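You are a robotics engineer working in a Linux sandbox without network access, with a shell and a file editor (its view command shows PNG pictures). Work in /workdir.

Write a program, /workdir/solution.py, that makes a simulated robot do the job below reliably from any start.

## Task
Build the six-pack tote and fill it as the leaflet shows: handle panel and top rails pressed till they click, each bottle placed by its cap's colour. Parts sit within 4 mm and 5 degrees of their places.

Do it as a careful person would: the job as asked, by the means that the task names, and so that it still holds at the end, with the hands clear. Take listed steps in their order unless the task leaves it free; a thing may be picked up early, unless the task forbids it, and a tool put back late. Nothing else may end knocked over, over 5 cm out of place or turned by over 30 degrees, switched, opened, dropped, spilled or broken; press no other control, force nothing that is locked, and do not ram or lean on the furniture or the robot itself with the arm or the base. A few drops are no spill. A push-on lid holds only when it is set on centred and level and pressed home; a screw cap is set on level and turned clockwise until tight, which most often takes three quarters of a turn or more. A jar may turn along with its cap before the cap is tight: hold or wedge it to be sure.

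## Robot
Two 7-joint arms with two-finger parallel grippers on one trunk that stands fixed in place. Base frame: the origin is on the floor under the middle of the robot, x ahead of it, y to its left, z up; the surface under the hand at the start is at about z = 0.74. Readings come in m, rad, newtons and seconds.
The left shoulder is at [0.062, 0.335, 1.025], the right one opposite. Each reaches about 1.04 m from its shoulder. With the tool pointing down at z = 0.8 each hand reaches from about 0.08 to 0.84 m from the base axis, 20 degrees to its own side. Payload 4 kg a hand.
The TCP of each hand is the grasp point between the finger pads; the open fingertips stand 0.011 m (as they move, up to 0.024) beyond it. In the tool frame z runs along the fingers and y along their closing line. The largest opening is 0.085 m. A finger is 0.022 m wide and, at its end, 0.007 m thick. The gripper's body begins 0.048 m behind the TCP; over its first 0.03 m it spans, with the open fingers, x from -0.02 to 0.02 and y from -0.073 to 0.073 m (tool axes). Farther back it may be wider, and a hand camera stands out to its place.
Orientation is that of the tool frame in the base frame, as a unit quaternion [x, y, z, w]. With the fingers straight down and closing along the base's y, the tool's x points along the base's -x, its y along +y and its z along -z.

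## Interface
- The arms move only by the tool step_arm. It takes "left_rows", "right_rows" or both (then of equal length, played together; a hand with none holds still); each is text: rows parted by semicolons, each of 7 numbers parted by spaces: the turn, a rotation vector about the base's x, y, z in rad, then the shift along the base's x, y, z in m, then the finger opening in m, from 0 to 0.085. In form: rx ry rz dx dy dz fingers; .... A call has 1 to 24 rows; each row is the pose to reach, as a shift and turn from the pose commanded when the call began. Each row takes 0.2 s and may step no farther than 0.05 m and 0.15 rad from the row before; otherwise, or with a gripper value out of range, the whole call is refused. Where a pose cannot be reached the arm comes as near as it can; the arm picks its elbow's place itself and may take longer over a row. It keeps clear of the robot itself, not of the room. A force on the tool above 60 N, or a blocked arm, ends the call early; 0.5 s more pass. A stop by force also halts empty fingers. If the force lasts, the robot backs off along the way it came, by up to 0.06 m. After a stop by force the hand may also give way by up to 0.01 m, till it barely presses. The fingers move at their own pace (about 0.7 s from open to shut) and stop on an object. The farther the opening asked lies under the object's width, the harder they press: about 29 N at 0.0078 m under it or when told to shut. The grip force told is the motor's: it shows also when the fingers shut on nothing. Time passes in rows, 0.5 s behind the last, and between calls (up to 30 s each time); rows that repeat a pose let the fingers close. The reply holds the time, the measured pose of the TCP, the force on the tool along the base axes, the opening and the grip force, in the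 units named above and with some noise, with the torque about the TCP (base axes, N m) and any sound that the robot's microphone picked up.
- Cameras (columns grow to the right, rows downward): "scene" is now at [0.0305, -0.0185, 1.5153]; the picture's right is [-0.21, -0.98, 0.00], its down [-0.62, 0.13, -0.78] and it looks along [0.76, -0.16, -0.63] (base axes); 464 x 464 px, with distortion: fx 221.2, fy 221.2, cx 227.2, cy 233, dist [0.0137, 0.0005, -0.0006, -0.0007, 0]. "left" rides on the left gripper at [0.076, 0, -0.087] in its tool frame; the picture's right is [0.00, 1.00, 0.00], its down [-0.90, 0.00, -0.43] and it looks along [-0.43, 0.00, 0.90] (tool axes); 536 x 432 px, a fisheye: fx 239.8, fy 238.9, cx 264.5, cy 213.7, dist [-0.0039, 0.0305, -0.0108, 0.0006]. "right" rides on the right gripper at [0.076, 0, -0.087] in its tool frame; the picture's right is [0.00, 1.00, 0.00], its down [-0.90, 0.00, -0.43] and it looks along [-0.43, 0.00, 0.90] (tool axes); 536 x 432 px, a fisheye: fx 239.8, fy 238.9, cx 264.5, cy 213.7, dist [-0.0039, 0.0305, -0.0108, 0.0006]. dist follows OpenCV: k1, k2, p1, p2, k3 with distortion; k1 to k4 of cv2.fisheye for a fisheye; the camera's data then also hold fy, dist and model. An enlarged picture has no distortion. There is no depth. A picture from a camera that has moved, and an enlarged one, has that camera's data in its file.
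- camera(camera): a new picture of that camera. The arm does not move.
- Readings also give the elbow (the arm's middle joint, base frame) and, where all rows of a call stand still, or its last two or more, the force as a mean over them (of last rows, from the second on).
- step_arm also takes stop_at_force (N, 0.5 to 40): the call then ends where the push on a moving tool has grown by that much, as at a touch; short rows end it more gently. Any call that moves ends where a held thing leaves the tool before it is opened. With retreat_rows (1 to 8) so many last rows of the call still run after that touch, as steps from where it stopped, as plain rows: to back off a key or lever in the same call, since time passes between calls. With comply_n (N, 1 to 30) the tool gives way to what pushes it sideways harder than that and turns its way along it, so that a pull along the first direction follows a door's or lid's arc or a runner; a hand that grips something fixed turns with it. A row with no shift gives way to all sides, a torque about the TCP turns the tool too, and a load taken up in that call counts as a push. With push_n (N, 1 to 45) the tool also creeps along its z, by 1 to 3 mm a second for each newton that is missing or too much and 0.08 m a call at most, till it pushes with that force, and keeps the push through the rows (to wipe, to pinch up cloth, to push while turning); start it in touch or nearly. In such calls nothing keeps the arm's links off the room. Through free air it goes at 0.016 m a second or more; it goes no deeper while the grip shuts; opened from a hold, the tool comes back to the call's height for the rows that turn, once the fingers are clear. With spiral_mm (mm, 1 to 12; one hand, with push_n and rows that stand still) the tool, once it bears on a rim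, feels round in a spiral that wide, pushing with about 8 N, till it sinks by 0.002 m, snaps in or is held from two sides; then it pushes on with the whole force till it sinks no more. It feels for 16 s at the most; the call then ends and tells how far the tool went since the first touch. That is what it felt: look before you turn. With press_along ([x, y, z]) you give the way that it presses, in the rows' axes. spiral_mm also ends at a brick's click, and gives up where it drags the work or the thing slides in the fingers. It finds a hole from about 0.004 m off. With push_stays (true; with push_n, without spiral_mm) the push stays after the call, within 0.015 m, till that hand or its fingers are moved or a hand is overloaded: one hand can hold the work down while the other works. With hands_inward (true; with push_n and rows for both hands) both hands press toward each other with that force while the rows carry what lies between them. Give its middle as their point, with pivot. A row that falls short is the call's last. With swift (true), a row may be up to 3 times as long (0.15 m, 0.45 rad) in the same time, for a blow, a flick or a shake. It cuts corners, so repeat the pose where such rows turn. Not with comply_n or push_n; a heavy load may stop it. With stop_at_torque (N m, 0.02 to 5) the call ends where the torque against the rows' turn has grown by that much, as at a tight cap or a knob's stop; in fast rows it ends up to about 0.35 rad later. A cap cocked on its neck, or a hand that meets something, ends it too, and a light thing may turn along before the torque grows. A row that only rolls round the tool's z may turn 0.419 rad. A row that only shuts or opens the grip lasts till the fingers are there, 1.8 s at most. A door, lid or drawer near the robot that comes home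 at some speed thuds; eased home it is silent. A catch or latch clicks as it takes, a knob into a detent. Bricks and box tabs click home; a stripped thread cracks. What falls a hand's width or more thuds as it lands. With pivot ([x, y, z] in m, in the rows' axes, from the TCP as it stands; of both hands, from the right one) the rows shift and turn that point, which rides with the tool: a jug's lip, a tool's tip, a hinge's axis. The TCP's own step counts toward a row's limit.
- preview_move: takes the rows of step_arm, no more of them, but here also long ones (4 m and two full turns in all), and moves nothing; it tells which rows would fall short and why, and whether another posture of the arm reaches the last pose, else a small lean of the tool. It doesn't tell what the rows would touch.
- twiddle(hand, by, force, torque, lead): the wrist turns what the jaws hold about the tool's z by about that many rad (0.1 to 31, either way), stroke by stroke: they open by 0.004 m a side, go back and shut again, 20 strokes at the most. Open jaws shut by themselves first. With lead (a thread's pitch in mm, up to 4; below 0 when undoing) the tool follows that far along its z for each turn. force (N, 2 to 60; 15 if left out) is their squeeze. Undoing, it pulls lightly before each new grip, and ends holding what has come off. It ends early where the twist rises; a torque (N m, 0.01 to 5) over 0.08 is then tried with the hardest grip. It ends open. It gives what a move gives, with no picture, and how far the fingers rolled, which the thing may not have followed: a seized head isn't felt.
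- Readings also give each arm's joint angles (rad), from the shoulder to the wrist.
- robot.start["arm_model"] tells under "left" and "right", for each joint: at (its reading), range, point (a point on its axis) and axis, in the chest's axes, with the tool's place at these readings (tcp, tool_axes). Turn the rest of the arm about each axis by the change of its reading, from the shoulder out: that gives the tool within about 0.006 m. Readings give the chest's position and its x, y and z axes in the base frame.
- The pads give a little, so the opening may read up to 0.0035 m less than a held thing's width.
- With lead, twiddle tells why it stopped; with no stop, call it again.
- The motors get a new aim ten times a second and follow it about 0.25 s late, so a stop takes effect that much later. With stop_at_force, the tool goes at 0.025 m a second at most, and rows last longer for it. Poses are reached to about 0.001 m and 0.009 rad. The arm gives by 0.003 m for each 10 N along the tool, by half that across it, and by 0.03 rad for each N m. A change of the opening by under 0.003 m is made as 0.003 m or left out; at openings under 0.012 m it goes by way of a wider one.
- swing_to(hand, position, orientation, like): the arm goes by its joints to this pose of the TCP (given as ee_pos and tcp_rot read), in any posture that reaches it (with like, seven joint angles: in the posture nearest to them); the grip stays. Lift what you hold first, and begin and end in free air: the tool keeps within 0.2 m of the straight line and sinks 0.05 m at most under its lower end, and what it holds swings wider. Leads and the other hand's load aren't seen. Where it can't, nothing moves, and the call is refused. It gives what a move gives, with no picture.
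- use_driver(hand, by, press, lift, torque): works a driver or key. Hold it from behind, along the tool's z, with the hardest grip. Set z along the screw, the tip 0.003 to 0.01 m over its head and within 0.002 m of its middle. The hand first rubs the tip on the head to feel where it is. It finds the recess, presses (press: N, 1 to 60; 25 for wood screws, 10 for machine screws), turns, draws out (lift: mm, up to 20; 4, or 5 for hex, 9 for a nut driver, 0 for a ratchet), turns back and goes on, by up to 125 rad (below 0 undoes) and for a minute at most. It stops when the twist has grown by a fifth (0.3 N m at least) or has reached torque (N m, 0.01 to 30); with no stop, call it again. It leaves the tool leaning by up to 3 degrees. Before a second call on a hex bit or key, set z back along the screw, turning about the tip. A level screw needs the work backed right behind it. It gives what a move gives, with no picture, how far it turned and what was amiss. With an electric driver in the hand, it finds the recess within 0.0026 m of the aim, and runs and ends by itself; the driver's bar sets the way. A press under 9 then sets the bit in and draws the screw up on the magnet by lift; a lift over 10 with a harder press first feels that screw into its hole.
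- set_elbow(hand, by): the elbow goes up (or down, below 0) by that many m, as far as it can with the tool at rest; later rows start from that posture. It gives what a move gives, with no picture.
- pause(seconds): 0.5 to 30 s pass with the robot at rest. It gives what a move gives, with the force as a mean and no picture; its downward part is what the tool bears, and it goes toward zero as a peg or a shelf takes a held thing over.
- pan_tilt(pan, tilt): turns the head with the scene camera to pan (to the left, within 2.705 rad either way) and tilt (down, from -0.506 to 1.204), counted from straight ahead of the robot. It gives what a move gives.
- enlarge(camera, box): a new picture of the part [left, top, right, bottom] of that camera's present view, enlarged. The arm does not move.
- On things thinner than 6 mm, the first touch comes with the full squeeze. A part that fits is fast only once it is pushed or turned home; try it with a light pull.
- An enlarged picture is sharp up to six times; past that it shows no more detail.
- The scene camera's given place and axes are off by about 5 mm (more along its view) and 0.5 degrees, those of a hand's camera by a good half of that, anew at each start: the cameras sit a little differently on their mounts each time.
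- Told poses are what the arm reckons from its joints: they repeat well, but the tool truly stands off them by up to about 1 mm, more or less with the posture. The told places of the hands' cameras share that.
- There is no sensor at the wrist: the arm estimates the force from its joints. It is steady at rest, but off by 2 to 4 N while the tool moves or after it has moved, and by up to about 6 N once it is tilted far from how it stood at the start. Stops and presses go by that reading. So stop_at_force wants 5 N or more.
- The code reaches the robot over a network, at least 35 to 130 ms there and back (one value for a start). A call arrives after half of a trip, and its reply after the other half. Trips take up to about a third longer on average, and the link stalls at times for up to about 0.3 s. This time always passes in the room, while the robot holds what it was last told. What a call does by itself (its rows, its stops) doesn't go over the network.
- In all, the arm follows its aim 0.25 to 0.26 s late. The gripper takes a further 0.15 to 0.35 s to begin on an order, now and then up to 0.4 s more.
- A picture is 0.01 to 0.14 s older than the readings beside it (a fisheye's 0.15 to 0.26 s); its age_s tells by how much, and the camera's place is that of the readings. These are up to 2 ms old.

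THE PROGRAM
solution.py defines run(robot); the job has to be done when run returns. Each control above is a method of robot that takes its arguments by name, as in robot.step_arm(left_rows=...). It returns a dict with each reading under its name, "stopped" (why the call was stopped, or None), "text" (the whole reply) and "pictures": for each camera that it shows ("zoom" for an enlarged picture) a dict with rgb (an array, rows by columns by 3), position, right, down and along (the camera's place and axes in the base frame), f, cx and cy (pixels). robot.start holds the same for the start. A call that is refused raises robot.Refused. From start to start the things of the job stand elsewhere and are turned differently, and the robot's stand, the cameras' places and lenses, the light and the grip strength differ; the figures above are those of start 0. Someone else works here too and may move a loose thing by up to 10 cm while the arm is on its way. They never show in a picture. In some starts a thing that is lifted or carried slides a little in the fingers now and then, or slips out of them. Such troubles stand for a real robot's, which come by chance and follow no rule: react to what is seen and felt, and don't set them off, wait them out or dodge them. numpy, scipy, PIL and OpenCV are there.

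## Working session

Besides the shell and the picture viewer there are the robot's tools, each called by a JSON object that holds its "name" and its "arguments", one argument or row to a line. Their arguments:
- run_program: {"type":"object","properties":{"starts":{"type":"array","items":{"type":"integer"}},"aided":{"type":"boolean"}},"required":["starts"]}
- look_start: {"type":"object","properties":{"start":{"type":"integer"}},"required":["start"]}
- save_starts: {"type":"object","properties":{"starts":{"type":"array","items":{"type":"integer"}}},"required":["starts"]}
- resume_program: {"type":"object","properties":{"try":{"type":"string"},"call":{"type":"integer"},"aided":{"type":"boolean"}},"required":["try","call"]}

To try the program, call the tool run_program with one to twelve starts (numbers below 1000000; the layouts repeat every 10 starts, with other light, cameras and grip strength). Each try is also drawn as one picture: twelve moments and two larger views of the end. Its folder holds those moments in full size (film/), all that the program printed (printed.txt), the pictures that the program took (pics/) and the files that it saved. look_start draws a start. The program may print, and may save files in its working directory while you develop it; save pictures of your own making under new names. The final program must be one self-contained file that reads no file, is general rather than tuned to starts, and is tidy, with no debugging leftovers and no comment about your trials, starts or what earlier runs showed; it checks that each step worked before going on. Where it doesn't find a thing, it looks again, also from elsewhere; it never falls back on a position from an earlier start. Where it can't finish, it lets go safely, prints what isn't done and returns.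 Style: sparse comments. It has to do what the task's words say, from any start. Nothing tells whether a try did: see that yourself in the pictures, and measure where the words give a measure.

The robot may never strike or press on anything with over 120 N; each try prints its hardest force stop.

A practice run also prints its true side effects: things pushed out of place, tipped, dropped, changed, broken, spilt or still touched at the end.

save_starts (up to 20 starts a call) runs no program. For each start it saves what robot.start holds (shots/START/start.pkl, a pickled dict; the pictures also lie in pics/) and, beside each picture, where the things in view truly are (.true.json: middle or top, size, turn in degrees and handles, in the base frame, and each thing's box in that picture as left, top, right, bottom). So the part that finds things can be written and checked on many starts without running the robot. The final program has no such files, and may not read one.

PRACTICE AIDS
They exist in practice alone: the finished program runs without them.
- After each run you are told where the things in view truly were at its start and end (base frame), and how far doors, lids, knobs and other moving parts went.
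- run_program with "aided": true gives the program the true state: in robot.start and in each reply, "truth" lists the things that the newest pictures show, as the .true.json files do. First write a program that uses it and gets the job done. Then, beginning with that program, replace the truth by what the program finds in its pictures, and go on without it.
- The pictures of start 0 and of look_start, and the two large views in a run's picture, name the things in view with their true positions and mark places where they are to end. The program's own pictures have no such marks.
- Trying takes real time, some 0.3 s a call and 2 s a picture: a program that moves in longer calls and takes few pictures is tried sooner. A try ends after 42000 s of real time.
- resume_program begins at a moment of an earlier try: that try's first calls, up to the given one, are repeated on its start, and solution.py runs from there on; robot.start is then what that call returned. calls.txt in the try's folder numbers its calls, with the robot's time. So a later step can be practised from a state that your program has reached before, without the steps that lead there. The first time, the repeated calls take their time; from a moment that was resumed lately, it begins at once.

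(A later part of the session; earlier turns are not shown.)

```bash
cd /workdir; tail -n 32 src/h_job.py; cat src/d_arm.py; cat dev/dry.py; cat dev/r3.py; cat dev/fake.py; cat /tmp/t2.py; cat dev/m1.py; cat dev/inj.py
```

```text
            self.persist(self.fit_next)
            if not self.missing():
                self.persist(self.inspect)
            if not self.missing():
                return
        raise Trouble("parts keep coming out of their places")

    def let_go(self):
        """Puts down what is still in a hand, and takes the hands away."""
        for arm in self.arms.values():
            with suppress(Trouble, self.robot.Refused):
                if arm.load:
                    self.set_aside(arm)
            with suppress(Trouble, self.robot.Refused):
                if arm.load:
                    arm.move(raised(arm.aim, self.height - arm.load.corners()[:, 2].min()), speed=0.004, stop_at_force=6)
                    self.release(arm)
            arm.load = None
            with suppress(Trouble, self.robot.Refused):
                self.park(arm)


def run(robot):
    job = Job(robot)
    try:
        job.prepare()
        job.build()
        print("The tote is built and filled.")
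    except (Trouble, robot.Refused) as trouble:
        print(f"Stopped, as {trouble}. Not in place:", ", ".join(kind.name for kind, _ in job.missing()) or "all parts")
    finally:
        job.let_go()
# ---------------------------------------------------------------- arms

WIDE = 0.085
UPPER_ARM, FOREARM, LONGEST, SHORTEST = 0.421, 0.3145, 0.725, 0.3
OUTWARD = 40
LIMB = Shape().solid([(55 * np.cos(a), 55 * np.sin(a), z) for a in np.arange(6) * np.pi / 3 for z in (-205, 205)])


def limb(a, b):
    """A link of an arm from a to b."""
    along = unit(b - a)
    side = unit(np.cross(along, [0.3, 0.5, 0.81]))
    return LIMB, pose((a + b) / 2, np.array([side, np.cross(along, side), along]).T)


class Arm:
    def __init__(self, robot, name):
        self.robot, self.name = robot, name
        self.side = 1 if name == "left" else -1
        model, chest = robot.start["arm_model"][name], np.array(robot.start["chest position"])
        self.shoulder = np.array(model["point"][1]) + chest
        self.hand_length = np.linalg.norm(np.subtract(model["point"][5], model["tcp"]))
        self.opening, self.heard = WIDE, []
        self.load = self.hold = self.held_width = None
        self.rest = pose((0.47, 0.77 * self.side, 1.12), pointing(42 * self.side, 18))
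        self.read(robot.start)
        self.aim = self.T

    def read(self, reply):
        def get(key):
            return np.array(reply[f"{self.name}_{key}"], float)

        self.T = pose(get("ee_pos"), Rotation.from_quat(get("tcp_rot")).as_matrix())
        self.q, self.force, self.elbow = get("joint angles"), get("ft_force"), get("elbow")
        self.width, self.squeeze = float(get("gripper_width")), float(get("grasp_force"))
        if self.load:
            self.load.T = self.T @ self.hold
        self.heard += [line for line in reply["text"].lower().splitlines() if "sound" in line or "heard" in line]
        return reply

    def wrist(self, T):
        return T[:3, 3] - self.hand_length * T[:3, 2]

    def forearm(self, wrist, swivel):
        """The forearm's axes for a place of the wrist."""
        x, y, z = wrist - self.shoulder
        distance = math.hypot(x, y, z)
        fold = math.acos(max(-1, min(1, (distance ** 2 + FOREARM ** 2 - UPPER_ARM ** 2) / (2 * distance * FOREARM))))
        return about(2, math.atan2(y, x)) @ about(1, -math.asin(z / distance)) @ about(0, -self.side * swivel * DEG) @ about(1, fold)

    def tool(self, wrist, roll, bend, spin, swivel=0):
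        """The tool pose for a place of the wrist and its three angles."""
        R = self.forearm(wrist, swivel) @ about(0, self.side * roll) @ about(1, np.pi / 2 + bend) @ about(2, np.pi + self.side * spin)
        return pose(wrist + self.hand_length * R[:, 2], R)

    def posture(self, T, swivel=0):
        """The wrist's distance, the elbow's place and the joint angles at a tool pose, with the elbow up or swivelled out."""
        wrist, forearm = self.wrist(T) - self.shoulder, self.forearm(self.wrist(T), swivel)
        upper, A = wrist - FOREARM * forearm[:, 0], forearm.T @ T[:3, :3]
        swing, lift = math.atan2(upper[1], upper[0]), math.atan2(math.hypot(*upper[:2]), upper[2])
        hinge = forearm[:, 1] @ about(2, swing) @ about(1, lift)
        return math.hypot(*wrist), self.shoulder + upper, [
            -self.side * swing, lift, self.side * math.atan2(-hinge[0], hinge[1]), math.acos(min(1, upper @ forearm[:, 0] / UPPER_ARM)),
            self.side * math.atan2(A[1, 2], -A[2, 2]), math.acos(max(-1, min(1, A[0, 2]))), -self.side * math.atan2(A[0, 1], A[0, 0])]

    def slack(self, T, swivel=0):
        """How far inside its reach the arm stays at a tool pose, clear of the trunk, its joints' ends and their dead points."""
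        distance, elbow, (_, lift, _, _, roll, bend, spin) = self.posture(T, swivel)
        forward = swivel or (elbow - self.shoulder)[:2] @ (self.wrist(T) - self.shoulder)[:2]
        spare = min(2.4 - abs(roll), bend - 0.3, 1.95 - bend, 2.85 - abs(spin), (160 - abs(self.twist(T))) * DEG,
                    2 * math.copysign(lift, forward) - 0.16)
        x, y, _ = self.wrist(T) * (1, self.side, 1)
        return min(LONGEST - distance, distance - SHORTEST, 0.15 * spare, max(x - 0.18 + 0.2 * min(y + 0.1, 0), y - 0.25))

    def stretch(self, T):
        """The mean lever of elbow, wrist and hand about the shoulder."""
        return sum(math.hypot(*(point - self.shoulder)[:2]) for point in (self.posture(T)[1], self.wrist(T), T[:3, 3])) / 3

    def swivel(self, T):
        """How far out the elbow should stand at a tool pose."""
        slack = self.slack(T)
        return OUTWARD if slack < 0.025 and self.slack(T, OUTWARD) > slack + 0.01 else 0

    def pieces(self, T=None):
        """The hand and the arm, where they are or would be at a tool pose."""
        T, elbow = (self.T, self.elbow) if T is None else (T, self.posture(T)[1])
        return hand_at(T, self.width) + [limb(self.shoulder, elbow), limb(elbow, self.wrist(T))]

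    def elbow_room(self, T, obstacles, most):
        """How far the forearm stays off the obstacles at a tool pose, up to most."""
        return gap([limb(self.posture(T, self.swivel(T))[1], self.wrist(T))], obstacles, most + 0.015) - 0.015

    def bearing(self, point):
        out = point - self.shoulder
        return math.atan2(out[1], out[0]) / DEG

    def twist(self, T):
        """How far the hand is turned from heading straight away from the shoulder."""
        return wrap(math.atan2(T[0, 1], -T[1, 1]) / DEG - self.bearing(self.wrist(T)))

    def way(self, A, B, shares):
        """Poses on the line from A to B, turning the way round that the wrist allows."""
        a, b = (self.bearing(self.wrist(T)) + self.twist(T) for T in (A, B))
        A, B = pose(A[:3, 3], turn("z", -a) @ A[:3, :3]), pose(B[:3, 3], turn("z", -b) @ B[:3, :3])
        steps = [(between(A, B, s), a + s * (b - a)) for s in shares]
        return [pose(T[:3, 3], turn("z", heading) @ T[:3, :3]) for T, heading in steps]

    def length(self, A, B):
        """The length of a move, with three radians counted as a metre."""
        steps = self.way(A, B, np.linspace(0, 1, 5))
        return max(apart(A, B)[0] * MM, sum(apart(a, b)[1] for a, b in zip(steps, steps[1:])) * DEG / 3)

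    def send(self, poses, **options):
        """One call through these poses; tells why it stopped, if it did."""
        rows = [[*Rotation.from_matrix(T[:3, :3] @ self.aim[:3, :3].T).as_rotvec(), *(T[:3, 3] - self.aim[:3, 3]),
                 self.opening] for T in poses]
        text = "; ".join(" ".join(f"{x:.5f}" for x in row) for row in rows)
        reply = self.read(self.robot.step_arm(**{self.name + "_rows": text}, **options))
        stopped = reply["stopped"] or ("out of reach" if "out of reach" in reply["text"] else None)
        self.aim = self.T if stopped else poses[-1]
        if self.load and (self.held_width - self.width > (1.2 * MM if self.load.round else self.held_width / 2)
                          or "left the tool" in str(stopped)):
            note("DROP", self.load.name, self.load.T, self.width / MM)
            raise Slipped(self)
        return stopped

    def move(self, *targets, speed=0.04, **options):
        """Goes straight from target to target, easing in and out; speed is in m a row."""
        poses, last = [], self.aim
        for target in targets:
            count = int(self.length(last, target) / speed + 0.999)
            steps = np.r_[0.5, np.ones(count - 1), 0.5] if count * speed > 0.011 and count > (speed < 0.01) else np.ones(max(count, 1))
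            poses += self.way(last, target, np.cumsum(steps) / steps.sum())
            last = target
        for part in np.array_split(np.array(poses), (len(poses) + 21) // 22):
            stopped = self.send(part, **options)
            if stopped:
                return stopped

    def raise_elbow(self):
        if np.linalg.norm(self.elbow - self.posture(self.T)[1]) > 0.06 and not self.swivel(self.T):
            self.read(self.robot.set_elbow(hand=self.name, by=0.3))

    @property
    def arrived(self):
        distance, angle = apart(self.T, self.aim)
        return distance < 4 and angle < 2

    @property
    def resting(self):
        return apart(self.aim, self.rest)[0] < 5

    def resync(self):
        """Takes the pose at rest as the aim, after a call that has shifted it."""
        self.send([self.aim] * 3)
        self.aim = self.T

    @property
    def flipped(self):
        return self.q[1] < 0 or self.q[5] < 0.1

    @property
    def wound(self):
        return self.flipped or abs(self.q[2]) > 1.2

    def carry(self, *places, **options):
        """Brings the load through these poses, keeping the present gap between aim and tool."""
        return self.move(*[T @ inv(self.load.T) @ self.aim for T in places], **options)

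    def grip(self, opening):
        self.opening = opening
        self.send([self.aim] * 2)
        return self.width

    def seize(self, thing, grasp, width):
        """Closes the fingers on a thing of this width; tells whether they hold it."""
        if abs(self.grip(0) - width) > (6 if thing.round else 3) * MM:
            return False
        hold = inv(self.T) @ thing.T
        self.load, self.held_width = thing, self.width
        self.hold = pose((0, -apply(hold, grasp[:3, 3])[1], 0)) @ hold
        return True

    def swing(self, T, swivel=0):
        quat = Rotation.from_matrix(T[:3, :3]).as_quat()
        self.read(self.robot.swing_to(hand=self.name, position=T[:3, 3].tolist(), orientation=quat.tolist(),
                                      like=self.posture(T, swivel)[2]))
        self.aim = self.T


# dry.py SEED0 SEED1 : plans the whole job on random layouts, with an ideal robot and no pictures
import sys,time,os
os.environ['OMP_NUM_THREADS']=os.environ['OPENBLAS_NUM_THREADS']='1'
exec(open('/workdir/dev/top.py').read())
cv2.setNumThreads(1)
LOG=[]; RISK={}
def note(*a): LOG.append(' '.join(map(_fmt,a)))
START=pickle.load(open('/workdir/runs/025_start30/log.pkl','rb'))['start']
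class Fake:
    class Refused(Exception): pass
    start=START
def layout(seed,wide=1.0):
    rng=np.random.default_rng(seed); job=Job(Fake()); job.height=0.74
    job.rim=np.array([(.495,-.76),(1.2,-.76),(1.2,.47),(.495,.47)],np.float32)
    job.table=Shape('table').solid([(*c/MM,z) for c in job.rim for z in (-40,0)])
    g=grid(np.array([.8,0]),.96,.012); g=np.c_[g,np.full(len(g),.74)]; job.top=g[job.on_table(g,.01)]
    def rack(name,shape,kinds,pitch,foot):
        base=Thing(name,shape,np.eye(4)); return [base]+[part(k,flat(0,(i-(len(kinds)-1)/2)*pitch,foot,0),base) for i,k in enumerate(kinds)]
    B=BOTTLES
    while True:
        spec=[([Thing('floor',FLOOR,np.eye(4))],(.69,.755),(-.2,-.12),(-8,8)),([Thing('leaflet',LEAFLET,np.eye(4))],(.94,1.02),(-.18,-.02),(-12,12)),
          (rack('panel rack',PANEL_RACK,[CROSS_DIVIDER]*2+[END_PANEL]*2+[HANDLE_PANEL],.038,.018),(.6,.75),(.05,.16),(-22,22)),
          (rack('slat rack',SLAT_RACK,[PLAIN]*2+[NAMED]*2+[PLAIN]*2,.034,.006),(.63,.78),(-.48,-.38),(-29,29)),
          ([part(TOP_RAIL,np.eye(4))],(.53,.62),(-.34,-.04),(55,125)),([part(TOP_RAIL,np.eye(4))],(.85,.95),(-.26,-.04),(55,125) if rng.random()<.8 else (0,180)),
          ([part(B['yellow'],np.eye(4))],(.555,.64),(.26,.41),(0,0)),([part(B['red'],np.eye(4))],(.62,.78),(.25,.41),(0,0)),([part(B['blue'],np.eye(4))],(.8,.96),(.14,.41),(0,0)),
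          ([part(B['blue'],np.eye(4))],(.555,.66),(-.725,-.56),(0,0)),([part(B['yellow'],np.eye(4))],(.62,.78),(-.72,-.56),(0,0)),([part(B['red'],np.eye(4))],(.81,.96),(-.72,-.54),(0,0))]
        job.things=[]
        for things,xs,ys,yaws in spec:
            for _ in range(60):
                put(things,flat(rng.uniform(*xs),rng.uniform(*ys),.74+.016*(things[0].name=='floor'),rng.uniform(*yaws)))
                pts=np.vstack([apply(T,s.wires) for s,T in pieces_of(things)])
                if job.clearance(pieces_of(job.things))(pts).min()>(.018 if things[0].round else .011): break
            else: break
            job.things+=things
        else: break
    job.floor,job.leaflet=job.things[:2]
    for a in job.arms.values(): a.T=a.aim=a.rest; a.elbow=a.posture(a.T)[1]; a.q=a.posture(a.T)[2]; a.job=job
    job.steps=WOODWORK+RAILS+[(BOTTLES[(CAPS*2)[i]],CELLS[i]) for i in (1,0,2,4,3,5)]
    return job
def go(self,T):
    self.T=self.aim=T; sw=self.swivel(T); _,self.elbow,self.q=self.posture(T,sw)
    if self.load: self.load.T=T@self.hold
def send(self,poses,**o):
    job=self.job
    for T in poses:
        s=max(self.slack(T),self.slack(T,OUTWARD))
        if s<-.008: note('REACH',self.name,s/MM,T,sys._getframe(2).f_code.co_name); break
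    if not o:
        obs=job.around(self.load)+job.other(self).pieces()
        for T in list(poses)[1::2]:
            g=gap(hand_at(T,self.width),obs,.001)
            if g<-.0015: note('BUMP',self.name,g/MM,T,sys._getframe(2).f_code.co_name); break
    if self.load and sys._getframe(2).f_code.co_name=='travel':
        P=[self.aim@self.hold]+[T@self.hold for T in poses]; c=self.load.shape.ball[0]
        for a,b in zip(P,P[1:]):
            low=min(apply(b@t,s.hull)[:,2].min() for s,t in self.load.pieces)-job.height; ds=max(np.linalg.norm(apply(a-b,self.load.shape.hull),axis=1).max(),0)
            RISK.setdefault((len(job.steps)-len(job.missing()),self.load.name),[]).append((ds,low,apply(b,c)[0]))
    T=poses[-1]
    if self.load and 'stop_at_force' in o:
        low=min(apply(T@self.hold@t,s.hull)[:,2].min() for s,t in self.load.pieces)
        if low<job.height: T=raised(T,job.height-low)
    go(self,T)
def grip(self,o): self.opening=self.width=o; return o
def seize(self,thing,grasp,width):
    self.opening=0; self.width=self.held_width=width; self.load=thing; self.hold=inv(self.T)@thing.T; return True
Arm.send,Arm.grip,Arm.seize=send,grip,seize
Arm.swing=lambda self,T,sw=0: (note('swing',self.name,sys._getframe(1).f_code.co_name),go(self,T))
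Arm.raise_elbow=lambda self:None
Arm.flipped=Arm.wound=False
Eyes.look=lambda *a,**k:None
Bench.measure=lambda *a,**k:1
Bench.locate=Job.sight=Job.gauge=lambda *a,**k:True
Bench.review=lambda self:self.park_free()
_press=Job.press
def press(self,thing):
    arm,touch=self.touch(thing,0); arm.heard.append('click'); arm.move(raised(touch,.04))
Job.press=press
def fit(*a,**k): pass
def persist(self,step):
    seen=[]
    def once():
        if len(seen)>4: raise RuntimeError('gave up: '+seen[-1])
        try: return step()
        except Trouble as e: seen.append(str(e)); raise
    return _persist(self,once)
Job.persist=persist
_watch=Job.watch
def watch(self,holder,goal):
    _watch(self,holder,goal)
    if self.other(holder).resting: note('NOWATCH',holder.load.name)
Job.watch=watch
def dry(seed):
    job=layout(seed); del LOG[:]; RISK.clear(); t0=time.time(); im=top(pieces_of(job.things),job.rim); res='ok'
    try:
        for arm in job.arms.values():
            for heading,lean,height in ((20*arm.side-20,45,.14),(-95*arm.side,25,.17),(-20*arm.side,10,.17)): job.peer(arm,job.floor.T[:3,3],heading,lean,height)
            job.park(arm)
        job.persist(job.make_room); job.build(); job.let_go()
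    except Exception as e: res='FAIL %r'%e; LOG.append(_tb.format_exc())
    os.makedirs('/tmp/dry',exist_ok=True); cv2.imwrite('/tmp/dry/%d.png'%seed,np.hstack([im,top(pieces_of(job.things),job.rim)])); open('/tmp/dry/%d.txt'%seed,'w').write('\n'.join(LOG)+'\n')
    R={k:np.array(v) for k,v in RISK.items()}
    if os.environ.get('RISK'): print(' '.join('%s:%d/%d/%d'%(k[1][:1]+k[1].split()[-1][:1],100*v[:,0].sum(),100*v[:,1].max(),100*v[:,2].min()) for k,v in R.items()),'risk %.3f'%sum((v[:,0]*v[:,1]).sum() for v in R.values()))
    odd=[l[:60] for l in LOG if l.split()[0] in ('AGAIN','REACH','BUMP','NOWATCH') or 'withdraw' in l]
    print(seed,res,19-len(job.missing()),'%.0fs'%(time.time()-t0),'maxcost %.1f'%max([0]+[float(re.search(r'(left|right) (\S+)',l)[2]) for l in LOG if l.startswith('PLAN')]),sorted(set(odd))[:5],flush=True)
    return job
import re
if __name__=='__main__' and sys.argv[0].endswith('dry.py'):
    for seed in range(int(sys.argv[1]),int(sys.argv[2])): dry(seed)
# r3.py RUN_startS:lK ... : replays the first look after a loss, shows clues
exec(open('/workdir/dev/top.py').read())
import sys,re
def state(arg):
    F,tag=arg.split(':'); F='/workdir/runs/'+F
    call=int([l for l in open(F+'/notes.txt') if l.split()[2:]==['STATE',tag]][0].split()[0])
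    r=Replay(F); job=load_state(F+'/state_%s.pkl'%tag,r); r.log=[None]*call
    return F,job,call,r
if __name__=='__main__' and len(sys.argv)>1 and sys.argv[0].endswith('r3.py'):
    ims=[]
    for arg in sys.argv[1:]:
        F,job,call,r=state(arg); thing=job.lost[-1]
        pics=[i+1 for i in range(call,call+14) if r.all[i][2]['pictures']]
        vs=views_at(F,job,pics); print([(c,v.camera) for c,v in zip(pics,vs)])
        ov=[v for v in vs if v.camera=='scene'][2 if len(job.family(job.floor))>0 else 0]
        c=Clues(ov,thing.shape.colour,job.around(),*thing.trace)
        box=apply(thing.T,thing.shape.hull)
        ims+=[crop(thing.trace[0],box,40,400),crop(ov,box,40,400)]
        ov.picture=dict(ov.picture,rgb=(np.clip(c.votes*127+128,0,255)/1.3*ov.white.mean()).astype(np.uint8)[...,None].repeat(3,2)); ims.append(crop(ov,box,40,400))
    mont(ims,'/tmp/m.png',3,330)
# pictures of a tidy run, played to a state of a dev run
import sys,json; sys.path.insert(0,'/workdir/dev')
from r3 import *
def picture(f):
    p=json.load(open(f+'.json')); p['rgb']=cv2.imread(f+'.png')[...,::-1].copy(); return p
def play(job,files):
    pics=[picture(f) for f in files]
    for f,p in zip(files,pics):
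        for name,arm in job.arms.items():
            if f.endswith(name):
                arm.T=arm.aim=View(p,name).told@inv(job.eyes.riding[name]); arm.elbow=arm.posture(arm.T)[1]
    queue=list(pics)
    class R:
        def camera(self,camera): return {'pictures':{camera:queue.pop(0)}}
        def enlarge(self,camera,box): return {'pictures':{'zoom':queue.pop(0)}}
    def look(camera,points=None,margin=0):
        blockers=[piece for name,arm in job.arms.items() for piece in arm.pieces() if name!=camera or piece[0] is not CAMERA]
        return View(queue.pop(0),camera,job.eyes.mount[camera],job.eyes.white[camera],blockers)
    job.eyes.look=look
import sys; sys.path.insert(0,'/workdir/dev')
from fake import *
P='/workdir/runs/043_start144/pics/'
for dz,dp,dx in ((0,0,0),(1,0,-1),(-1,0.5,1),(0,-0.5,-2),(0,0,2)):
    print('---',dz,dp,dx)
    F,job,call,r=state('044_start144:8')
    t=job.sitting(job.steps[7][1]); arm=job.arms['right']; arm.width=0.0061; job.arms['left'].width=0.02
    seat=t.seat; t.base=t.seat=None
    goal=job.place_of(t.kind,seat)
    t.T=tilted(raised(goal,dz*MM),(0,0,0),dp)@pose((dx*MM,0,0))
    play(job,[P+'570_zoom',P+'571_left',P+'572_right'])
    arm.load=t; arm.hold=inv(arm.T)@t.T
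    print(job.sight(t,goal,8,arm), np.array(job.off_seat(t,job.place_of(t.kind,seat)))/MM, job.hangs(t,goal))
    if not (dz or dp or dx): ims=drawfit(FITS[-1])
    arm.load=None; arm.width=0.0131; t.base,t.seat=job.floor,seat
    play(job,[P+'575_zoom',P+'576_left',P+'577_right'])
    try: print(job.check(t))
    except Trouble as e: print('TROUBLE',e)
    if not (dz or dp or dx): mont(ims+drawfit(FITS[-1]),'/tmp/m.png',3,520)
RESUME, LAST = None, 99
def main(robot):
    if RESUME:
        jobs = [load_state('/workdir/runs/%s.pkl' % r, robot) for r in RESUME]
        def off(j):
            if 'left_ee_pos' in robot.start: return sum(np.abs(j.arms[h].T[:3, 3] - robot.start[h + '_ee_pos']).sum() for h in HANDS)
            return min(np.linalg.norm(j.eyes.place(h)[:3, 3] - p['position']) for h in j.eyes.lens for p in robot.start['pictures'].values())
        job = min(jobs, key=off); note('resumed', [off(j) for j in jobs]); upgrade(job)
    else:
        job = Job(robot); job.prepare(); job.done = 0; save_state(job, 0)
    while job.missing() and job.done < LAST:
        before_step(job)
        job.persist(job.fit_next); job.done = len(job.steps) - len(job.missing()); save_state(job, job.done)
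        if not job.missing(): job.persist(job.inspect)
    job.let_go()
    note('DONE'); job.eyes.look('scene', together(job.family(job.floor)).corners(), 0.03)
def before_step(job): pass
def upgrade(job):
    if not hasattr(job, 'lost'): job.lost, job.rng = [], np.random.default_rng(0)
    for t in job.things:
        for k, v in dict(fallen=False, fitted=t.seat is not None, trace=(), bound=None).items(): t.__dict__.setdefault(k, v)
    for t in job.things + job.lost:
        if t.__dict__.get('origin') is None: t.origin = t.trace[1][0][1] if t.trace else t.T
    job.table.colour = "table"; job.trouble = None; job.barred = []
    for t in job.things + job.lost: t.__dict__.pop('shape', None)
_persist, _errs = Job.persist, [0]
def persist(self, step):
    seen = []
    def once():
        if len(seen) > 5 and len(set(seen[-6:])) == 1: raise RuntimeError('gave up: ' + seen[-1])
        try: return step()
        except Trouble as e:
            seen.append(str(e)); _errs[0] += 1
            if not isinstance(e, Slipped) and not isinstance(self.robot, Replay): save_state(self, 'e%d' % _errs[0])
            raise
    return _persist(self, once)
Job.persist = persist
Replay = globals().get('Replay', type(None))
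_review = Job.review
def review(self):
    if not self.lost or isinstance(self.robot, Replay): return _review(self)
    self.park_free(); _errs[0] += 1; save_state(self, 'l%d' % _errs[0]); _review(self); save_state(self, 't%d' % _errs[0])
Job.review = review
_upgrade = upgrade
def upgrade(job):
    _upgrade(job)
    for a in job.arms.values(): a.rest = pose((0.47, 0.77 * a.side, 1.12), pointing(42 * a.side, 18))
# lets parts go on the way, to practise getting them back
INJ = dict(rows=None, picks=0, at=None)
_send, _take = Arm.send, Job.take
def send(self, poses, **options):
    if self.load and INJ['rows'] is not None:
        k = INJ['rows']; INJ['rows'] -= len(poses)
        if k < len(poses) and not options:
            INJ['rows'] = None; k = max(k, 0)
            poses = (list(poses) + [poses[-1]] * 3)[:k + 3]
            rows = [[*Rotation.from_matrix(T[:3, :3] @ self.aim[:3, :3].T).as_rotvec(), *(T[:3, 3] - self.aim[:3, 3]), 0 if i < k else min(self.held_width + 0.008, WIDE)] for i, T in enumerate(poses)]
            self.read(self.robot.step_arm(**{self.name + "_rows": "; ".join(" ".join(f"{x:.5f}" for x in row) for row in rows[:24])}))
            self.aim = self.T; thing, self.load = self.load, None
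            self.grip(0); self.load = thing
            note('LET', thing.name, thing.T); raise Slipped(self)
    return _send(self, poses, **options)
def take(self, thing, plan):
    if INJ['at'] is None:
        s = self.robot.start; p = next(iter(s['pictures'].values()))
        INJ['rng'] = rng = np.random.default_rng(int(p['f'] * 1e4) + SALT)
        a = int(rng.integers(*FIRST)); INJ['at'] = [a, a + int(rng.integers(1, 3))]; note('INJECT', INJ['at'])
    INJ['rows'] = None
    if not thing.fallen and (RAILS_TOO or thing.kind is not TOP_RAIL):
        INJ['picks'] += 1
        if INJ['picks'] in INJ['at']: INJ['rows'] = int(INJ['rng'].integers(*ROWS))
    return _take(self, thing, plan)
Arm.send, Job.take = send, take
def before_step(job):
    global LAST
    if INJ['at'] and INJ['picks'] + 1 >= INJ['at'][1] and not any(t.fallen for t in job.things): LAST = min(LAST, job.done + 1)
SALT, FIRST, ROWS, RAILS_TOO = 3, (5, 11), (8, 26), False
```

```bash
cd /workdir; sed -n 1,325p src/c_vision.py | grep -n "def fit" ; awk '/^def fit/,/^def search/' src/c_vision.py; cat dev/top.py | head -40; python3 /tmp/t2.py 2>&1 | cut -c1-220
```

```text
191:def fit(views, bodies, others=(), reach=(4.0, 1.5, 1.0), view_doubt=None, spacing=7.0):
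def fit(views, bodies, others=(), reach=(4.0, 1.5, 1.0), view_doubt=None, spacing=7.0):
    """Moves the bodies (and, given a doubt, the cameras) till their edges lie on those in the views.

    Each entry of reach is one round and tells how far, in mm, it searches.
    """
    movers = list(bodies) + (list(views) if view_doubt is not None else [])
    doubt = np.concatenate([b.doubt for b in bodies] + [view_doubt] * (len(movers) - len(bodies)))
    first = [m.T.copy() for m in movers]
    rng = np.random.default_rng(0)
    for distance in reach:
        obstacles = [piece for b in bodies for piece in b.placed()] + list(others)
        sets = [Edges(b, v, obstacles, distance, spacing * (1.5 if distance > 3 else 1)) for v in views for b in bodies]
        sets = [e for e in sets if e.count]
        if not sets:
            break
        J = np.zeros((sum(e.count for e in sets), len(doubt)))
        owner = np.concatenate([[bodies.index(e.body)] * e.count for e in sets])
        row = 0
        for e in sets:
            for mover, block in ((e.body, e.by_body), (e.view, e.by_view)):
                if mover in movers:
                    J[row:row + e.count, 6 * movers.index(mover):][:, :6] = block
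            row += e.count
        J *= doubt
        steps, strength, scale = (np.concatenate([getattr(e, key) for e in sets]) for key in ("steps", "strength", "scale"))
        fine = np.hypot(0.6, 0.3 * scale)
        moved = np.concatenate([offset(a, m.T) for a, m in zip(first, movers)]) / doubt

        def score(x, blur):
            near = strength * np.exp(-0.5 * ((steps - (J @ x)[:, None]) / blur[:, None]) ** 2)
            return near.max(1).sum() - 2 * np.sum((x + moved) ** 2)

        def climb(x, blurs):
            for blur in blurs:
                for _ in range(3):
                    miss = steps - (J @ x)[:, None]
                    near = strength ** 2 * np.exp(-0.5 * (miss / blur[:, None]) ** 2)
                    near /= near.sum(1, keepdims=True) + 0.1
                    weight = 0.25 * near.sum(1) / blur ** 2
                    H = J.T @ (J * weight[:, None]) + np.eye(len(x))
                    x = x + np.linalg.solve(H, J.T @ (0.25 * (near * miss).sum(1) / blur ** 2) - x - moved)
            return x, H

        wide = np.hypot(fine, 0.25 * distance * scale)
        starts = [np.zeros(len(doubt))]
        if distance > 2:
            guesses = rng.normal(size=(600, len(doubt)))
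            guesses *= np.minimum(1, distance * rng.uniform(0.3, 1, 600) / np.abs(guesses @ J.T / scale).max(1))[:, None]
            starts += sorted(guesses, key=lambda x: -score(x, wide))[:8]
        results = [climb(x, (wide, (wide + fine) / 2, fine)) for x in starts] + [climb(starts[0], (fine, fine))]
        x, H = max(results, key=lambda r: score(r[0], fine))
        error = np.sqrt(np.diag(np.linalg.inv(H))) * doubt
        hit = (np.minimum(strength / 0.4, 1) * (np.abs(steps - (J @ x)[:, None]) < 1.5 * fine[:, None])).max(1)
        for i, mover in enumerate(movers):
            mover.T = nudged(mover.T, (x * doubt)[6 * i:6 * i + 6])
            if i < len(bodies):
                mover.seen, mover.error = int((owner == i).sum()), error[6 * i:6 * i + 6]
                mover.support = hit[owner == i].sum() / max(mover.seen, 1)
    return bodies


def stencil(pieces, view, count):
    """Points that a view shows of some pieces, by colour, and a fringe of points beside them."""
    local = apply(inv(view.T), np.vstack([apply(T, shape.hull) for shape, T in pieces]))
    depth = local[:, 2].mean()
    across = local[:, :2] / np.maximum(local[:, 2:], 0.3 * depth) * depth
    low, high = across.min(0) - 0.015, across.max(0) + 0.015
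    step = np.sqrt(np.prod(high - low) / 3000)
    u, v = np.meshgrid(np.arange(low[0], high[0], step), np.arange(low[1], high[1], step))
    eye, through = view.T[:3, 3], apply(view.T, np.c_[u.ravel(), v.ravel(), np.full(u.size, depth)])
    share, which = cast(eye, through, pieces)
    on = which >= 0
    distance = cv2.distanceTransform((~on).reshape(u.shape).astype(np.uint8), cv2.DIST_L2, 3).ravel() * step
    rng = np.random.default_rng(0)
    picks, fringe = rng.permutation(np.flatnonzero(on))[:count], (distance > 0.003) & (distance < 0.012)
    colours = np.array([str(shape.colour) for shape, _ in pieces])[which[picks]]
    points = eye + share[picks, None] * (through[picks] - eye)
    return {c: points[colours == c] for c in sorted(set(colours)) if c in COLOURS}, rng.permutation(through[fringe])[:count // 2]


def search(body, view, places, yaws, others=()):
exec(open('/workdir/dev/rep.py').read())
COL={'wood':(120,180,220),'green':(60,140,40),'rack':(40,70,110),'paper':(230,230,230),'red':(40,40,220),'yellow':(0,220,240),'blue':(220,90,30),'glass':(20,40,60),'None':(150,150,150)}
def top(pieces,rim=None,s=560,extra=()):
    im=np.full((int(.85*s),int(1.5*s),3),255,np.uint8)
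    P=lambda p:np.round(np.c_[(0.62-np.asarray(p)[:,1])*s,(1.2-np.asarray(p)[:,0])*s]).astype(np.int32)
    if rim is not None: cv2.fillConvexPoly(im,P(rim),(200,190,170))
    for x in np.arange(.4,1.21,.1): cv2.line(im,(0,int((1.2-x)*s)),(im.shape[1],int((1.2-x)*s)),(220,220,220)); cv2.putText(im,'%.1f'%x,(0,int((1.2-x)*s)),0,.4,0)
    for y in np.arange(-.8,.61,.1): cv2.line(im,(int((.62-y)*s),0),(int((.62-y)*s),im.shape[0]),(220,220,220)); cv2.putText(im,'%.1f'%y,(int((.62-y)*s),im.shape[0]-3),0,.35,0)
    L=[(apply(T,c),sh.colour) for sh,T in pieces for c in sh.corners]
    for c,col in sorted(L,key=lambda l:l[0][:,2].max()):
        h=cv2.convexHull(P(c)); cv2.fillConvexPoly(im,h,COL.get(str(col),(150,150,150))); cv2.polylines(im,[h],True,(0,0,0),1)
    return im
class Stub:
    def __init__(self,start): self.start=start
def world(folder,cls=None):
    w=pickle.load(open(folder+'/world.pkl','rb')); st=pickle.load(open(folder+'/log.pkl','rb'))['start']
    b=(cls or Bench)(Stub(st)); b.rim,b.height=w['rim'],w['height']
    b.table=Shape().solid([(*c/MM,z) for c in b.rim for z in (-40,0)])
    kinds={k.name:k for k in [END_PANEL,CROSS_DIVIDER,HANDLE_PANEL,PLAIN,NAMED,TOP_RAIL,*BOTTLES.values()]}
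    shapes={'floor':FLOOR,'leaflet':LEAFLET,'panel rack':PANEL_RACK,'slat rack':SLAT_RACK}
    b.things=[part(kinds[n],T) if n in kinds else Thing(n,shapes[n],T) for n,T,_ in w['things']]
    for t,(_,_,i) in zip(b.things,w['things']): t.base=None if i is None else b.things[i]
    b.floor,b.leaflet=b.things[:2]
    g=grid(np.array([.8,0]),.96,.012); g=np.c_[g,np.full(len(g),b.height)]; b.top=g[b.on_table(g,.01)]
    for a in b.arms.values(): a.T=a.aim=a.rest; a.elbow=a.posture(a.T)[1]
    return b
def views_at(folder,job,calls):
    r=Replay(folder); out=[]
    for c in calls:
        n,kw,rep=r.all[c-1]
        if not rep['pictures']: continue
        for i in range(c-1,-1,-1):
            if 'left_ee_pos' in r.all[i][2]:
                for a in job.arms.values(): l,a.load=a.load,None; a.read(r.all[i][2]); a.load=l
                break
        cam=kw['camera']
        bl=[p for name,a in job.arms.items() for p in a.pieces() if name!=cam or p[0] is not CAMERA]
        out.append(View(r.pic(c-1),cam,job.eyes.mount[cam],job.eyes.white[cam],bl))
    return out
def crop(v,pts,m=14,size=600,marks=()):
--- 0 0 0
 581    0 sight 0.87 1413 0.87 73 [ 0.22  0.16  0.05 -0.03 -0.01 -0.09] [ 0.    0.53 -0.34  0.07  0.07 -0.28]
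True [ 0.77 -0.37] True
 581    0 sight 0.87 1628 0.78 115 [ 0.42 -0.61  0.    0.   -0.01  0.04] [ 0.    0.   -0.22  0.29 -0.03  0.14]
 581    0 marks [39. 36. 36. 22. 19.] 0
 581    0 marks [51. 47. 46. 46. 44.] 0
 581    0 match name slat 0.86 124 [667.2 -183.8 803.3|-0.30 -0.05 -94.23]
 581    0 sight 0.88 1627 0.78 114 [ 0.35 -0.57  0.01  0.   -0.01  0.04] [ 0.    0.04  0.07  0.18  0.05 -0.01]
 581    0 CHECK name slat [-0.72 -0.17 -0.83 -0.09 -0.08 -0.01]
True
--- 1 0 -1
 581    0 sight 0.87 1413 0.87 76 [ 0.23  0.15  0.05 -0.03 -0.01 -0.09] [ 0.    0.52 -1.27  0.07  0.05 -0.29]
True [ 1.18 -0.31] True
 581    0 sight 0.87 1627 0.76 118 [ 0.42 -0.61  0.01  0.   -0.01  0.04] [ 0.   -0.02 -0.26  0.31 -0.01  0.13]
 581    0 marks [41. 37. 36. 35. 20.] 5
 581    0 marks [54. 51. 49. 49. 47.] 3
 581    0 match name slat 0.86 133 [668.2 -168.8 804.7|-0.20 -1.18 -94.32]
 581    0 sight 0.87 1625 0.79 116 [ 0.35 -0.55  0.    0.   -0.    0.04] [ 0.2   0.07 -0.02  0.17  0.09  0.02]
 581    0 CHECK name slat [-15.3   -0.23   0.47   0.    -1.17  -0.07]
TROUBLE the name slat does not sit in its place
--- -1 0.5 1
 581    0 sight 0.87 1413 0.88 71 [ 0.27  0.15  0.05 -0.03 -0.01 -0.09] [-0.    0.46  0.74  0.1  -0.44 -0.35]
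True [ 1.68 -0.3 ] True
 581    0 sight 0.88 1625 0.79 112 [ 0.37 -0.61  0.01  0.   -0.01  0.04] [ 0.    0.08 -0.41  0.26 -0.04  0.21]
 581    0 CHECK name slat [ 0.57  0.08 -0.76  0.45 -0.1  -0.03]
True
--- 0 -0.5 -2
 581    0 sight 0.87 1413 0.87 76 [ 0.29  0.16  0.05 -0.03 -0.01 -0.08] [ 0.    0.45 -0.07  0.08  0.45 -0.36]
True [ 2.29 -0.14] True
 581    0 sight 0.88 1626 0.77 116 [ 0.36 -0.62  0.01  0.   -0.01  0.04] [ 0.   -0.   -0.48  0.26  0.04  0.17]
 581    0 marks [41. 40. 36. 26. 19.] 0
 581    0 marks [53. 49. 47. 46. 44.] 0
 581    0 match name slat 0.86 128 [667.3 -181.6 803.3|-0.23 -0.03 -94.27]
 581    0 sight 0.87 1625 0.77 117 [ 0.29 -0.57  0.01  0.   -0.01  0.04] [ 0.    0.04  0.04  0.15  0.04 -0.02]
 581    0 CHECK name slat [-2.99 -0.23 -0.85 -0.04 -0.07 -0.06]
True
--- 0 0 2
 581    0 sight 0.87 1413 0.93 71 [ 0.27  0.16  0.05 -0.03 -0.01 -0.09] [ 0.    0.47 -0.2   0.08  0.03 -0.32]
True [ 2.25 -0.29] True
 581    0 sight 0.87 1626 0.82 112 [ 0.4  -0.61  0.01  0.   -0.01  0.04] [ 0.   -0.11 -0.42  0.09 -0.06  0.1 ]
 581    0 CHECK name slat [ 1.22 -0.08 -0.82  0.26 -0.09 -0.07]
True
```

```bash
cd /workdir; cat src/c_x_fallen.py; awk '/^class Shape/,/^FLOOR_HEIGHT|^# ---.*parts/' src/b_shapes.py | head -150
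```

```text
# ---------------------------------------------------------------- finding a part that has fallen

def sample(image, pixels, outside):
    return cv2.remap(image, pixels.astype(np.float32), None, cv2.INTER_NEAREST, borderValue=outside)


class Relief:
    """A map of the height of whatever stands on the table."""
    CORNER, CELL, SIZE = np.array([0.3, -1.0]), 0.003, (340, 600)

    def __init__(self, pieces, level):
        cells = np.dstack(np.meshgrid(*map(np.arange, self.SIZE))).reshape(-1, 2)
        sky = np.array([0.7, 0, 1000])
        share = cast(sky, np.c_[self.CORNER + self.CELL * cells, np.full(len(cells), level)], pieces)[0]
        self.level = level
        self.heights = (sky[2] + np.minimum(share, 1) * (level - sky[2])).reshape(self.SIZE[::-1]).astype(np.float32)

    def rise(self, points):
        """How far each set of points has to go up to rest on the relief."""
        return (sample(self.heights, (points[..., :2] - self.CORNER) / self.CELL, self.level) - points[..., 2]).max(1)


class Clues:
    """How much each pixel of an enlarged view speaks for or against a part of some colour."""

    def __init__(self, view, colour, known, earlier=None, vacated=()):
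        self.view, self.eye = view, view.T[:3, 3]
        rays = view.rays(np.dstack(np.meshgrid(*map(np.arange, view.size)))[::2, ::2])
        pieces = known + view.blockers
        depth, which = (a.reshape(rays.shape[:2]) for a in cast(self.eye, self.eye + rays.reshape(-1, 3), pieces))
        same = np.array([shape.colour not in ("table", "green" if colour == "wood" else "wood") for shape, _ in pieces] + [True])

        def grown(mask, by):
            return cv2.resize(cv2.dilate(mask.astype(np.uint8), np.ones((by, by))), view.size.tolist()) > 0

        like = 2 * view.likeness(view.image, colour) - 1
        self.votes = np.where(grown(same[which], 3), np.minimum(like, 0), like)
        if earlier:
            low, high = (shrink(earlier.image, np.ones((2, 2))) for shrink in (cv2.erode, cv2.dilate))
            change = np.maximum(low - view.image, view.image - high).max(2) / view.white.mean()
            self.votes = np.where(grown(view.cover(vacated), 11), self.votes, np.minimum(like, np.interp(change, (3, 12), (-0.4, 1))))
        self.votes[view.cover(view.blockers)] = 0
        self.depth = cv2.resize(np.minimum(depth, 9).astype(np.float32), view.size.tolist(), interpolation=cv2.INTER_NEAREST)
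        self.range = np.median(depth[depth < 9]) if (depth < 9).any() else 1
        sure = cv2.GaussianBlur(self.votes, (0, 0), 1.5)[::2, ::2] > 0.3
        self.spots = self.eye + rays[sure] * np.minimum(depth, 1.2 * self.range)[sure, None]

    def rate(self, points, normals, blur):
        """The area of clues that each set of surface points covers."""
        votes = cv2.GaussianBlur(self.votes.astype(np.float32), (0, 0), blur * self.view.f[0] / self.range)
        out = points - self.eye.astype(np.float32)
        distance = np.linalg.norm(out, axis=2)
        pixels = self.view.pixels(out @ self.view.T[:3, :3].astype(np.float32))
        facing = np.maximum(-(normals * out).sum(2), 0) * (distance < sample(self.depth, pixels, 0) + 0.008)
        return (sample(votes, pixels, 0) * facing / distance ** 3).sum(1) * self.range ** 2


def coverage(shape, clues, poses):
    poses = np.array(poses)
    points, normals = (v @ poses[:, :3, :3].transpose(0, 2, 1) for v in shape.skin)
    return sum(c.rate(points + poses[:, None, :3, 3], normals, 2 * MM) for c in clues)


def landings(shape, T, relief):
    """Poses of a part that has dropped straight down from T and leans more or less to one side."""
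    poses = [tilted(T, (0, 0, shape.hull[:, 2].min()), lean, "x") for lean in (0, -10, 10, -22, 22, -35, 35)]
    return [shifted(T, relief.rise(apply(T, shape.skin[0] * (0.95, 0, 1))[None])[0] * UP) for T in poses]


def rummage(shape, clues, relief, rng, likely, count=6):
    """Some poses, the best first, in which a part rests on the relief and covers the clues."""
    spots, middle = np.vstack([c.spots for c in clues]), shape.ball[0]
    skin = [v.astype(np.float32) for v in (shape.skin[0] - middle, shape.skin[1])]
    if not len(spots):
        return []

    def rate(R, places, blur):
        points, normals = (v @ R.as_matrix().transpose(0, 2, 1).astype(np.float32) for v in skin)
        places = places * (1, 1, 0)
        places[:, 2] = relief.rise(points * (0.96, 0.96, 1) + places[:, None])
        return sum(c.rate(points + places[:, None].astype(np.float32), normals, blur) for c in clues), places

    def jolt(n, yaw, tilt):
        tilts = rng.normal(size=(n, 3)) * (1, 1, 0) * tilt * (rng.random((n, 1)) < 0.5)
        return Rotation.from_rotvec(tilts * DEG) * Rotation.from_rotvec(rng.normal(size=(n, 1)) * yaw * DEG * UP)

    n = 6000
    sides = np.array([turn("x", 90), turn("x", -90)] * 4 + [turn(*way) for way in (("x", 0), ("x", 180), ("y", 90), ("y", -90))])
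    seeds = np.array(likely)[rng.integers(len(likely), size=n // 2)]
    R = Rotation.concatenate([jolt(3 * n, 360, 25) * Rotation.from_matrix(sides[rng.integers(len(sides), size=3 * n)]),
                              jolt(len(seeds), 12, 8) * Rotation.from_matrix(seeds[:, :3, :3])])
    places = np.vstack([spots[rng.integers(len(spots), size=3 * n)], seeds[:, :3] @ np.r_[middle, 1]])
    places += 0.02 * rng.normal(size=places.shape)
    scores = rate(R, places, 0.01)[0]
    for keep, step in ((600, 14), (400, 10), (200, 8), (200, 6), (120, 4), (80, 3), (60, 2), (60, 1.5), (40, 1)):
        parents, children = np.repeat(np.argsort(-scores)[:keep], n // keep), n // keep
        moves = np.arange(len(parents))[:, None] % children > 0
        R = jolt(len(parents), step * moves, step * moves) * R[parents]
        scores, places = rate(R, places[parents] + step * MM * moves * rng.normal(size=(len(parents), 3)), (1 + step / 2) * MM)
        best = scores.reshape(keep, -1).argmax(1) + np.arange(keep) * children
        R, places, scores = R[best], places[best], scores[best]
    found = []
    for i in np.argsort(-scores):
        T = pose(places[i], R[i].as_matrix()) @ pose(-middle)
        if all(np.linalg.norm(apply(T @ flip, shape.hull) - apply(other, shape.hull), axis=1).max() > 0.015
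               for other in found for flip in sum(shape.flips, [])):
            found.append(T)
    return found[:count]


class Shape:
    """Convex solids for hiding and bumping, and the edges that a camera sees."""

    def __init__(self, colour=None):
        self.colour = colour
        self.solids, self.corners, self.edges = [], [], []
        self.profile = None

    def solid(self, points):
        points = np.array(points, float) * MM
        planes = ConvexHull(points).equations
        self.solids.append(planes[np.unique(planes.round(5), axis=0, return_index=True)[1]])
        self.corners.append(points)
        return self

    def block(self, xs, ys, zs):
        return self.solid([(x, y, z) for x in xs for y in ys for z in zs])

    def slab(self, outline, half):
        return self.solid([(x, y, z) for x, z in outline for y in (-half, half)])

    def edge(self, a, b, normal, other):
        self.edges.append([np.array(a) * MM, np.array(b) * MM, normal, other])

    def prism(self, outline, ends, axis, faces=(True, True), sides=True):
        """Edges of an anticlockwise outline drawn out along y (axis 1) or z (axis 2)."""
        def lift(p, w):
            return np.insert(np.array(p, float), axis, w)

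        outline = np.array(outline, float)
        steps = np.roll(outline, -1, 0) - outline
        normals = unit(np.c_[steps[:, 1], -steps[:, 0]])
        for i, (a, step, n) in enumerate(zip(outline, steps, normals)):
            for w, sign, wanted in zip(ends, (-1, 1), faces):
                if wanted and np.linalg.norm(step) > 3:
                    self.edge(lift(a, w), lift(a + step, w), lift(n, 0), lift((0, 0), sign))
            if sides and n @ normals[i - 1] < 0.8:
                self.edge(lift(a, ends[0]), lift(a, ends[1]), lift(n, 0), lift(normals[i - 1], 0))
        return self

    def slot(self, x, y, half_x, half_y, z):
        return self.prism(rectangle(half_x, half_y, x, y)[::-1], (z, z), 2, (False, True), False)

    @cached_property
    def hull(self):
        return np.vstack(self.corners)

    @cached_property
    def box(self):
        return np.array(list(product(*zip(self.hull.min(0), self.hull.max(0)))))

    @cached_property
    def ball(self):
        middle = (self.hull.min(0) + self.hull.max(0)) / 2
        return middle, np.linalg.norm(self.hull - middle, axis=1).max()

    def holds(self, points):
        return np.any([(points @ planes[:, :3].T + planes[:, 3] < 0).all(1) for planes in self.solids], 0)

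    @cached_property
    def wires(self):
        """Points along the edges of the solids."""
        points = []
        for corners, planes in zip(self.corners, self.solids):
            on = (np.abs(corners @ planes[:, :3].T + planes[:, 3]) < 1e-5).astype(int)
            for i, j in zip(*np.nonzero(np.triu(on @ on.T >= 2, 1))):
                count = int(np.linalg.norm(corners[i] - corners[j]) / (12 * MM)) + 2
                points.append(np.linspace(corners[i], corners[j], count))
        return np.unique(np.vstack(points).round(5), axis=0)

    @cached_property
    def skin(self):
        """Points spread over the surface, and their outward normals, each as long as the area it stands for."""
        low, size = self.hull.min(0), np.ptp(self.hull, axis=0)
        counts = np.ceil(size / np.sqrt(size @ np.roll(size, 1) / 100)).astype(int)
        cells = low + size * (np.array(list(np.ndindex(*counts))) + 0.5) / counts
        points, normals = [], []
        for axis, way in product(range(3), (-1, 1)):
            out, layer = way * np.eye(3)[axis], cells[cells[:, axis] == cells[0, axis]]
            eye = self.ball[0] + 1000 * out
            share = cast(eye, layer, [(self, np.eye(4))])[0]
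            on = np.isfinite(share)
            points += list(eye + share[on, None] * (layer[on] - eye))
            normals += [out * np.prod(np.delete(size / counts, axis))] * on.sum()
        return np.array(points), np.array(normals)

    @cached_property
    def flips(self):
        """The half turns after which the shape looks the same, and those after which it does not."""
        middle, found = self.ball[0], ([np.eye(4)], [])
        for axis in "xyz":
            T = pose(middle, turn(axis, 180)) @ pose(-middle)
            found[int(np.linalg.norm(apply(T, self.hull)[:, None] - self.hull, axis=2).min(1).max() > MM)].append(T)
        return found

    @property
    def unlike(self):
        """One of each of the ways round that are easily mistaken for one another."""
        _, thickness, height = np.ptp(self.hull, axis=0)
        on_its_side = [tilted(np.eye(4), self.ball[0], 90, "x")] * int(height < 2 * thickness)
        return [np.eye(4)] + self.flips[1][:4 // len(self.flips[0]) - 1] + on_its_side


def rectangle(half_x, half_y, x=0, y=0):
    return [(x - half_x, y - half_y), (x + half_x, y - half_y), (x + half_x, y + half_y), (x - half_x, y + half_y)]


def mirrored(right_half):
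    return list(right_half) + [(-x, z) for x, z in reversed(right_half)]


TONGUE, WALL, SLAT_HEIGHT, RAIL_HEIGHT, FLOOR_HEIGHT = 11.5, 96, 32, 12, 16
END_AT, DIVIDER_AT, SLAT_AT, TENON_AT = 108, 35, 71, 36
BOTTLE_HEIGHT = 228


def floor_shape():
    s = Shape("wood").block((-84, 84), (-124, 124), (-FLOOR_HEIGHT, 0))
    s.prism(rectangle(84, 124), (-FLOOR_HEIGHT, 0), 2).slot(0, 0, 4.5, 22.7, 0)
    for side in (-1, 1):
        s.slot(0, side * END_AT, 60.8, 6.5, 0).slot(0, side * DIVIDER_AT, 50.7, 3.5, 0)
    return s


def end_shape():
    s = Shape("wood").block((-82, 82), (-6, 6), (0, WALL)).block((-60, 60), (-6, 6), (-TONGUE, 0))
    section = [(-82, -6), (82, -6), (82, 6)]
    for x, half in ((SLAT_AT, 3.5), (0, 4.5), (-SLAT_AT, 3.5)):
        section += [(x + half, 6), (x + half, 0), (x - half, 0), (x - half, 6)]
    s.prism(section + [(-82, 6)], (0, WALL), 2, (False, True))
    for x, side in ((-71, -1), (71, 1)):
        s.edge((x - 11, -6, 0), (x + 11, -6, 0), (0, -1, 0), (0, 0, -1))
        s.block((side * TENON_AT - 10, side * TENON_AT + 10), (-6, 0), (WALL, WALL + 9))
        s.prism(rectangle(10, 3, side * TENON_AT, -3), (WALL, WALL + 9), 2, (False, True))
    return s.prism(rectangle(60, 6), (1.5 - TONGUE, 0), 2, (True, False))


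def divider_shape():
    s = Shape("wood").block((-67.5, 67.5), (-3, 3), (0, 35)).block((-50, 50), (-3, 3), (-TONGUE, 0))
    for side in (-1, 1):
        s.slab([(side * x, z) for x, z in ((4.5, 35), (67.5, 35), (67.5, 66), (63.5, 70), (7.5, 70), (4.5, 66))], 3)
    half = [(50, 1.2 - TONGUE), (50, 0), (67.5, 0), (67.5, 66), (63.5, 70), (7.5, 70), (4.5, 66), (4.5, 35)]
    return s.prism(mirrored(half), (-3, 3), 1)


def handle_shape():
    s = Shape("green").block((-22, 22), (-4, 4), (-TONGUE, 0)).block((-107.5, 107.5), (-4, 4), (35.5, 95))
    s.block((-31.5, 31.5), (-4, 4), (0, 36)).slab(mirrored([(90, 95), (62.5, 158)]), 4)
    s.slab(mirrored([(59.5, 184), (58, 195), (48, 205)]), 4)
    for side in (-1, 1):
```

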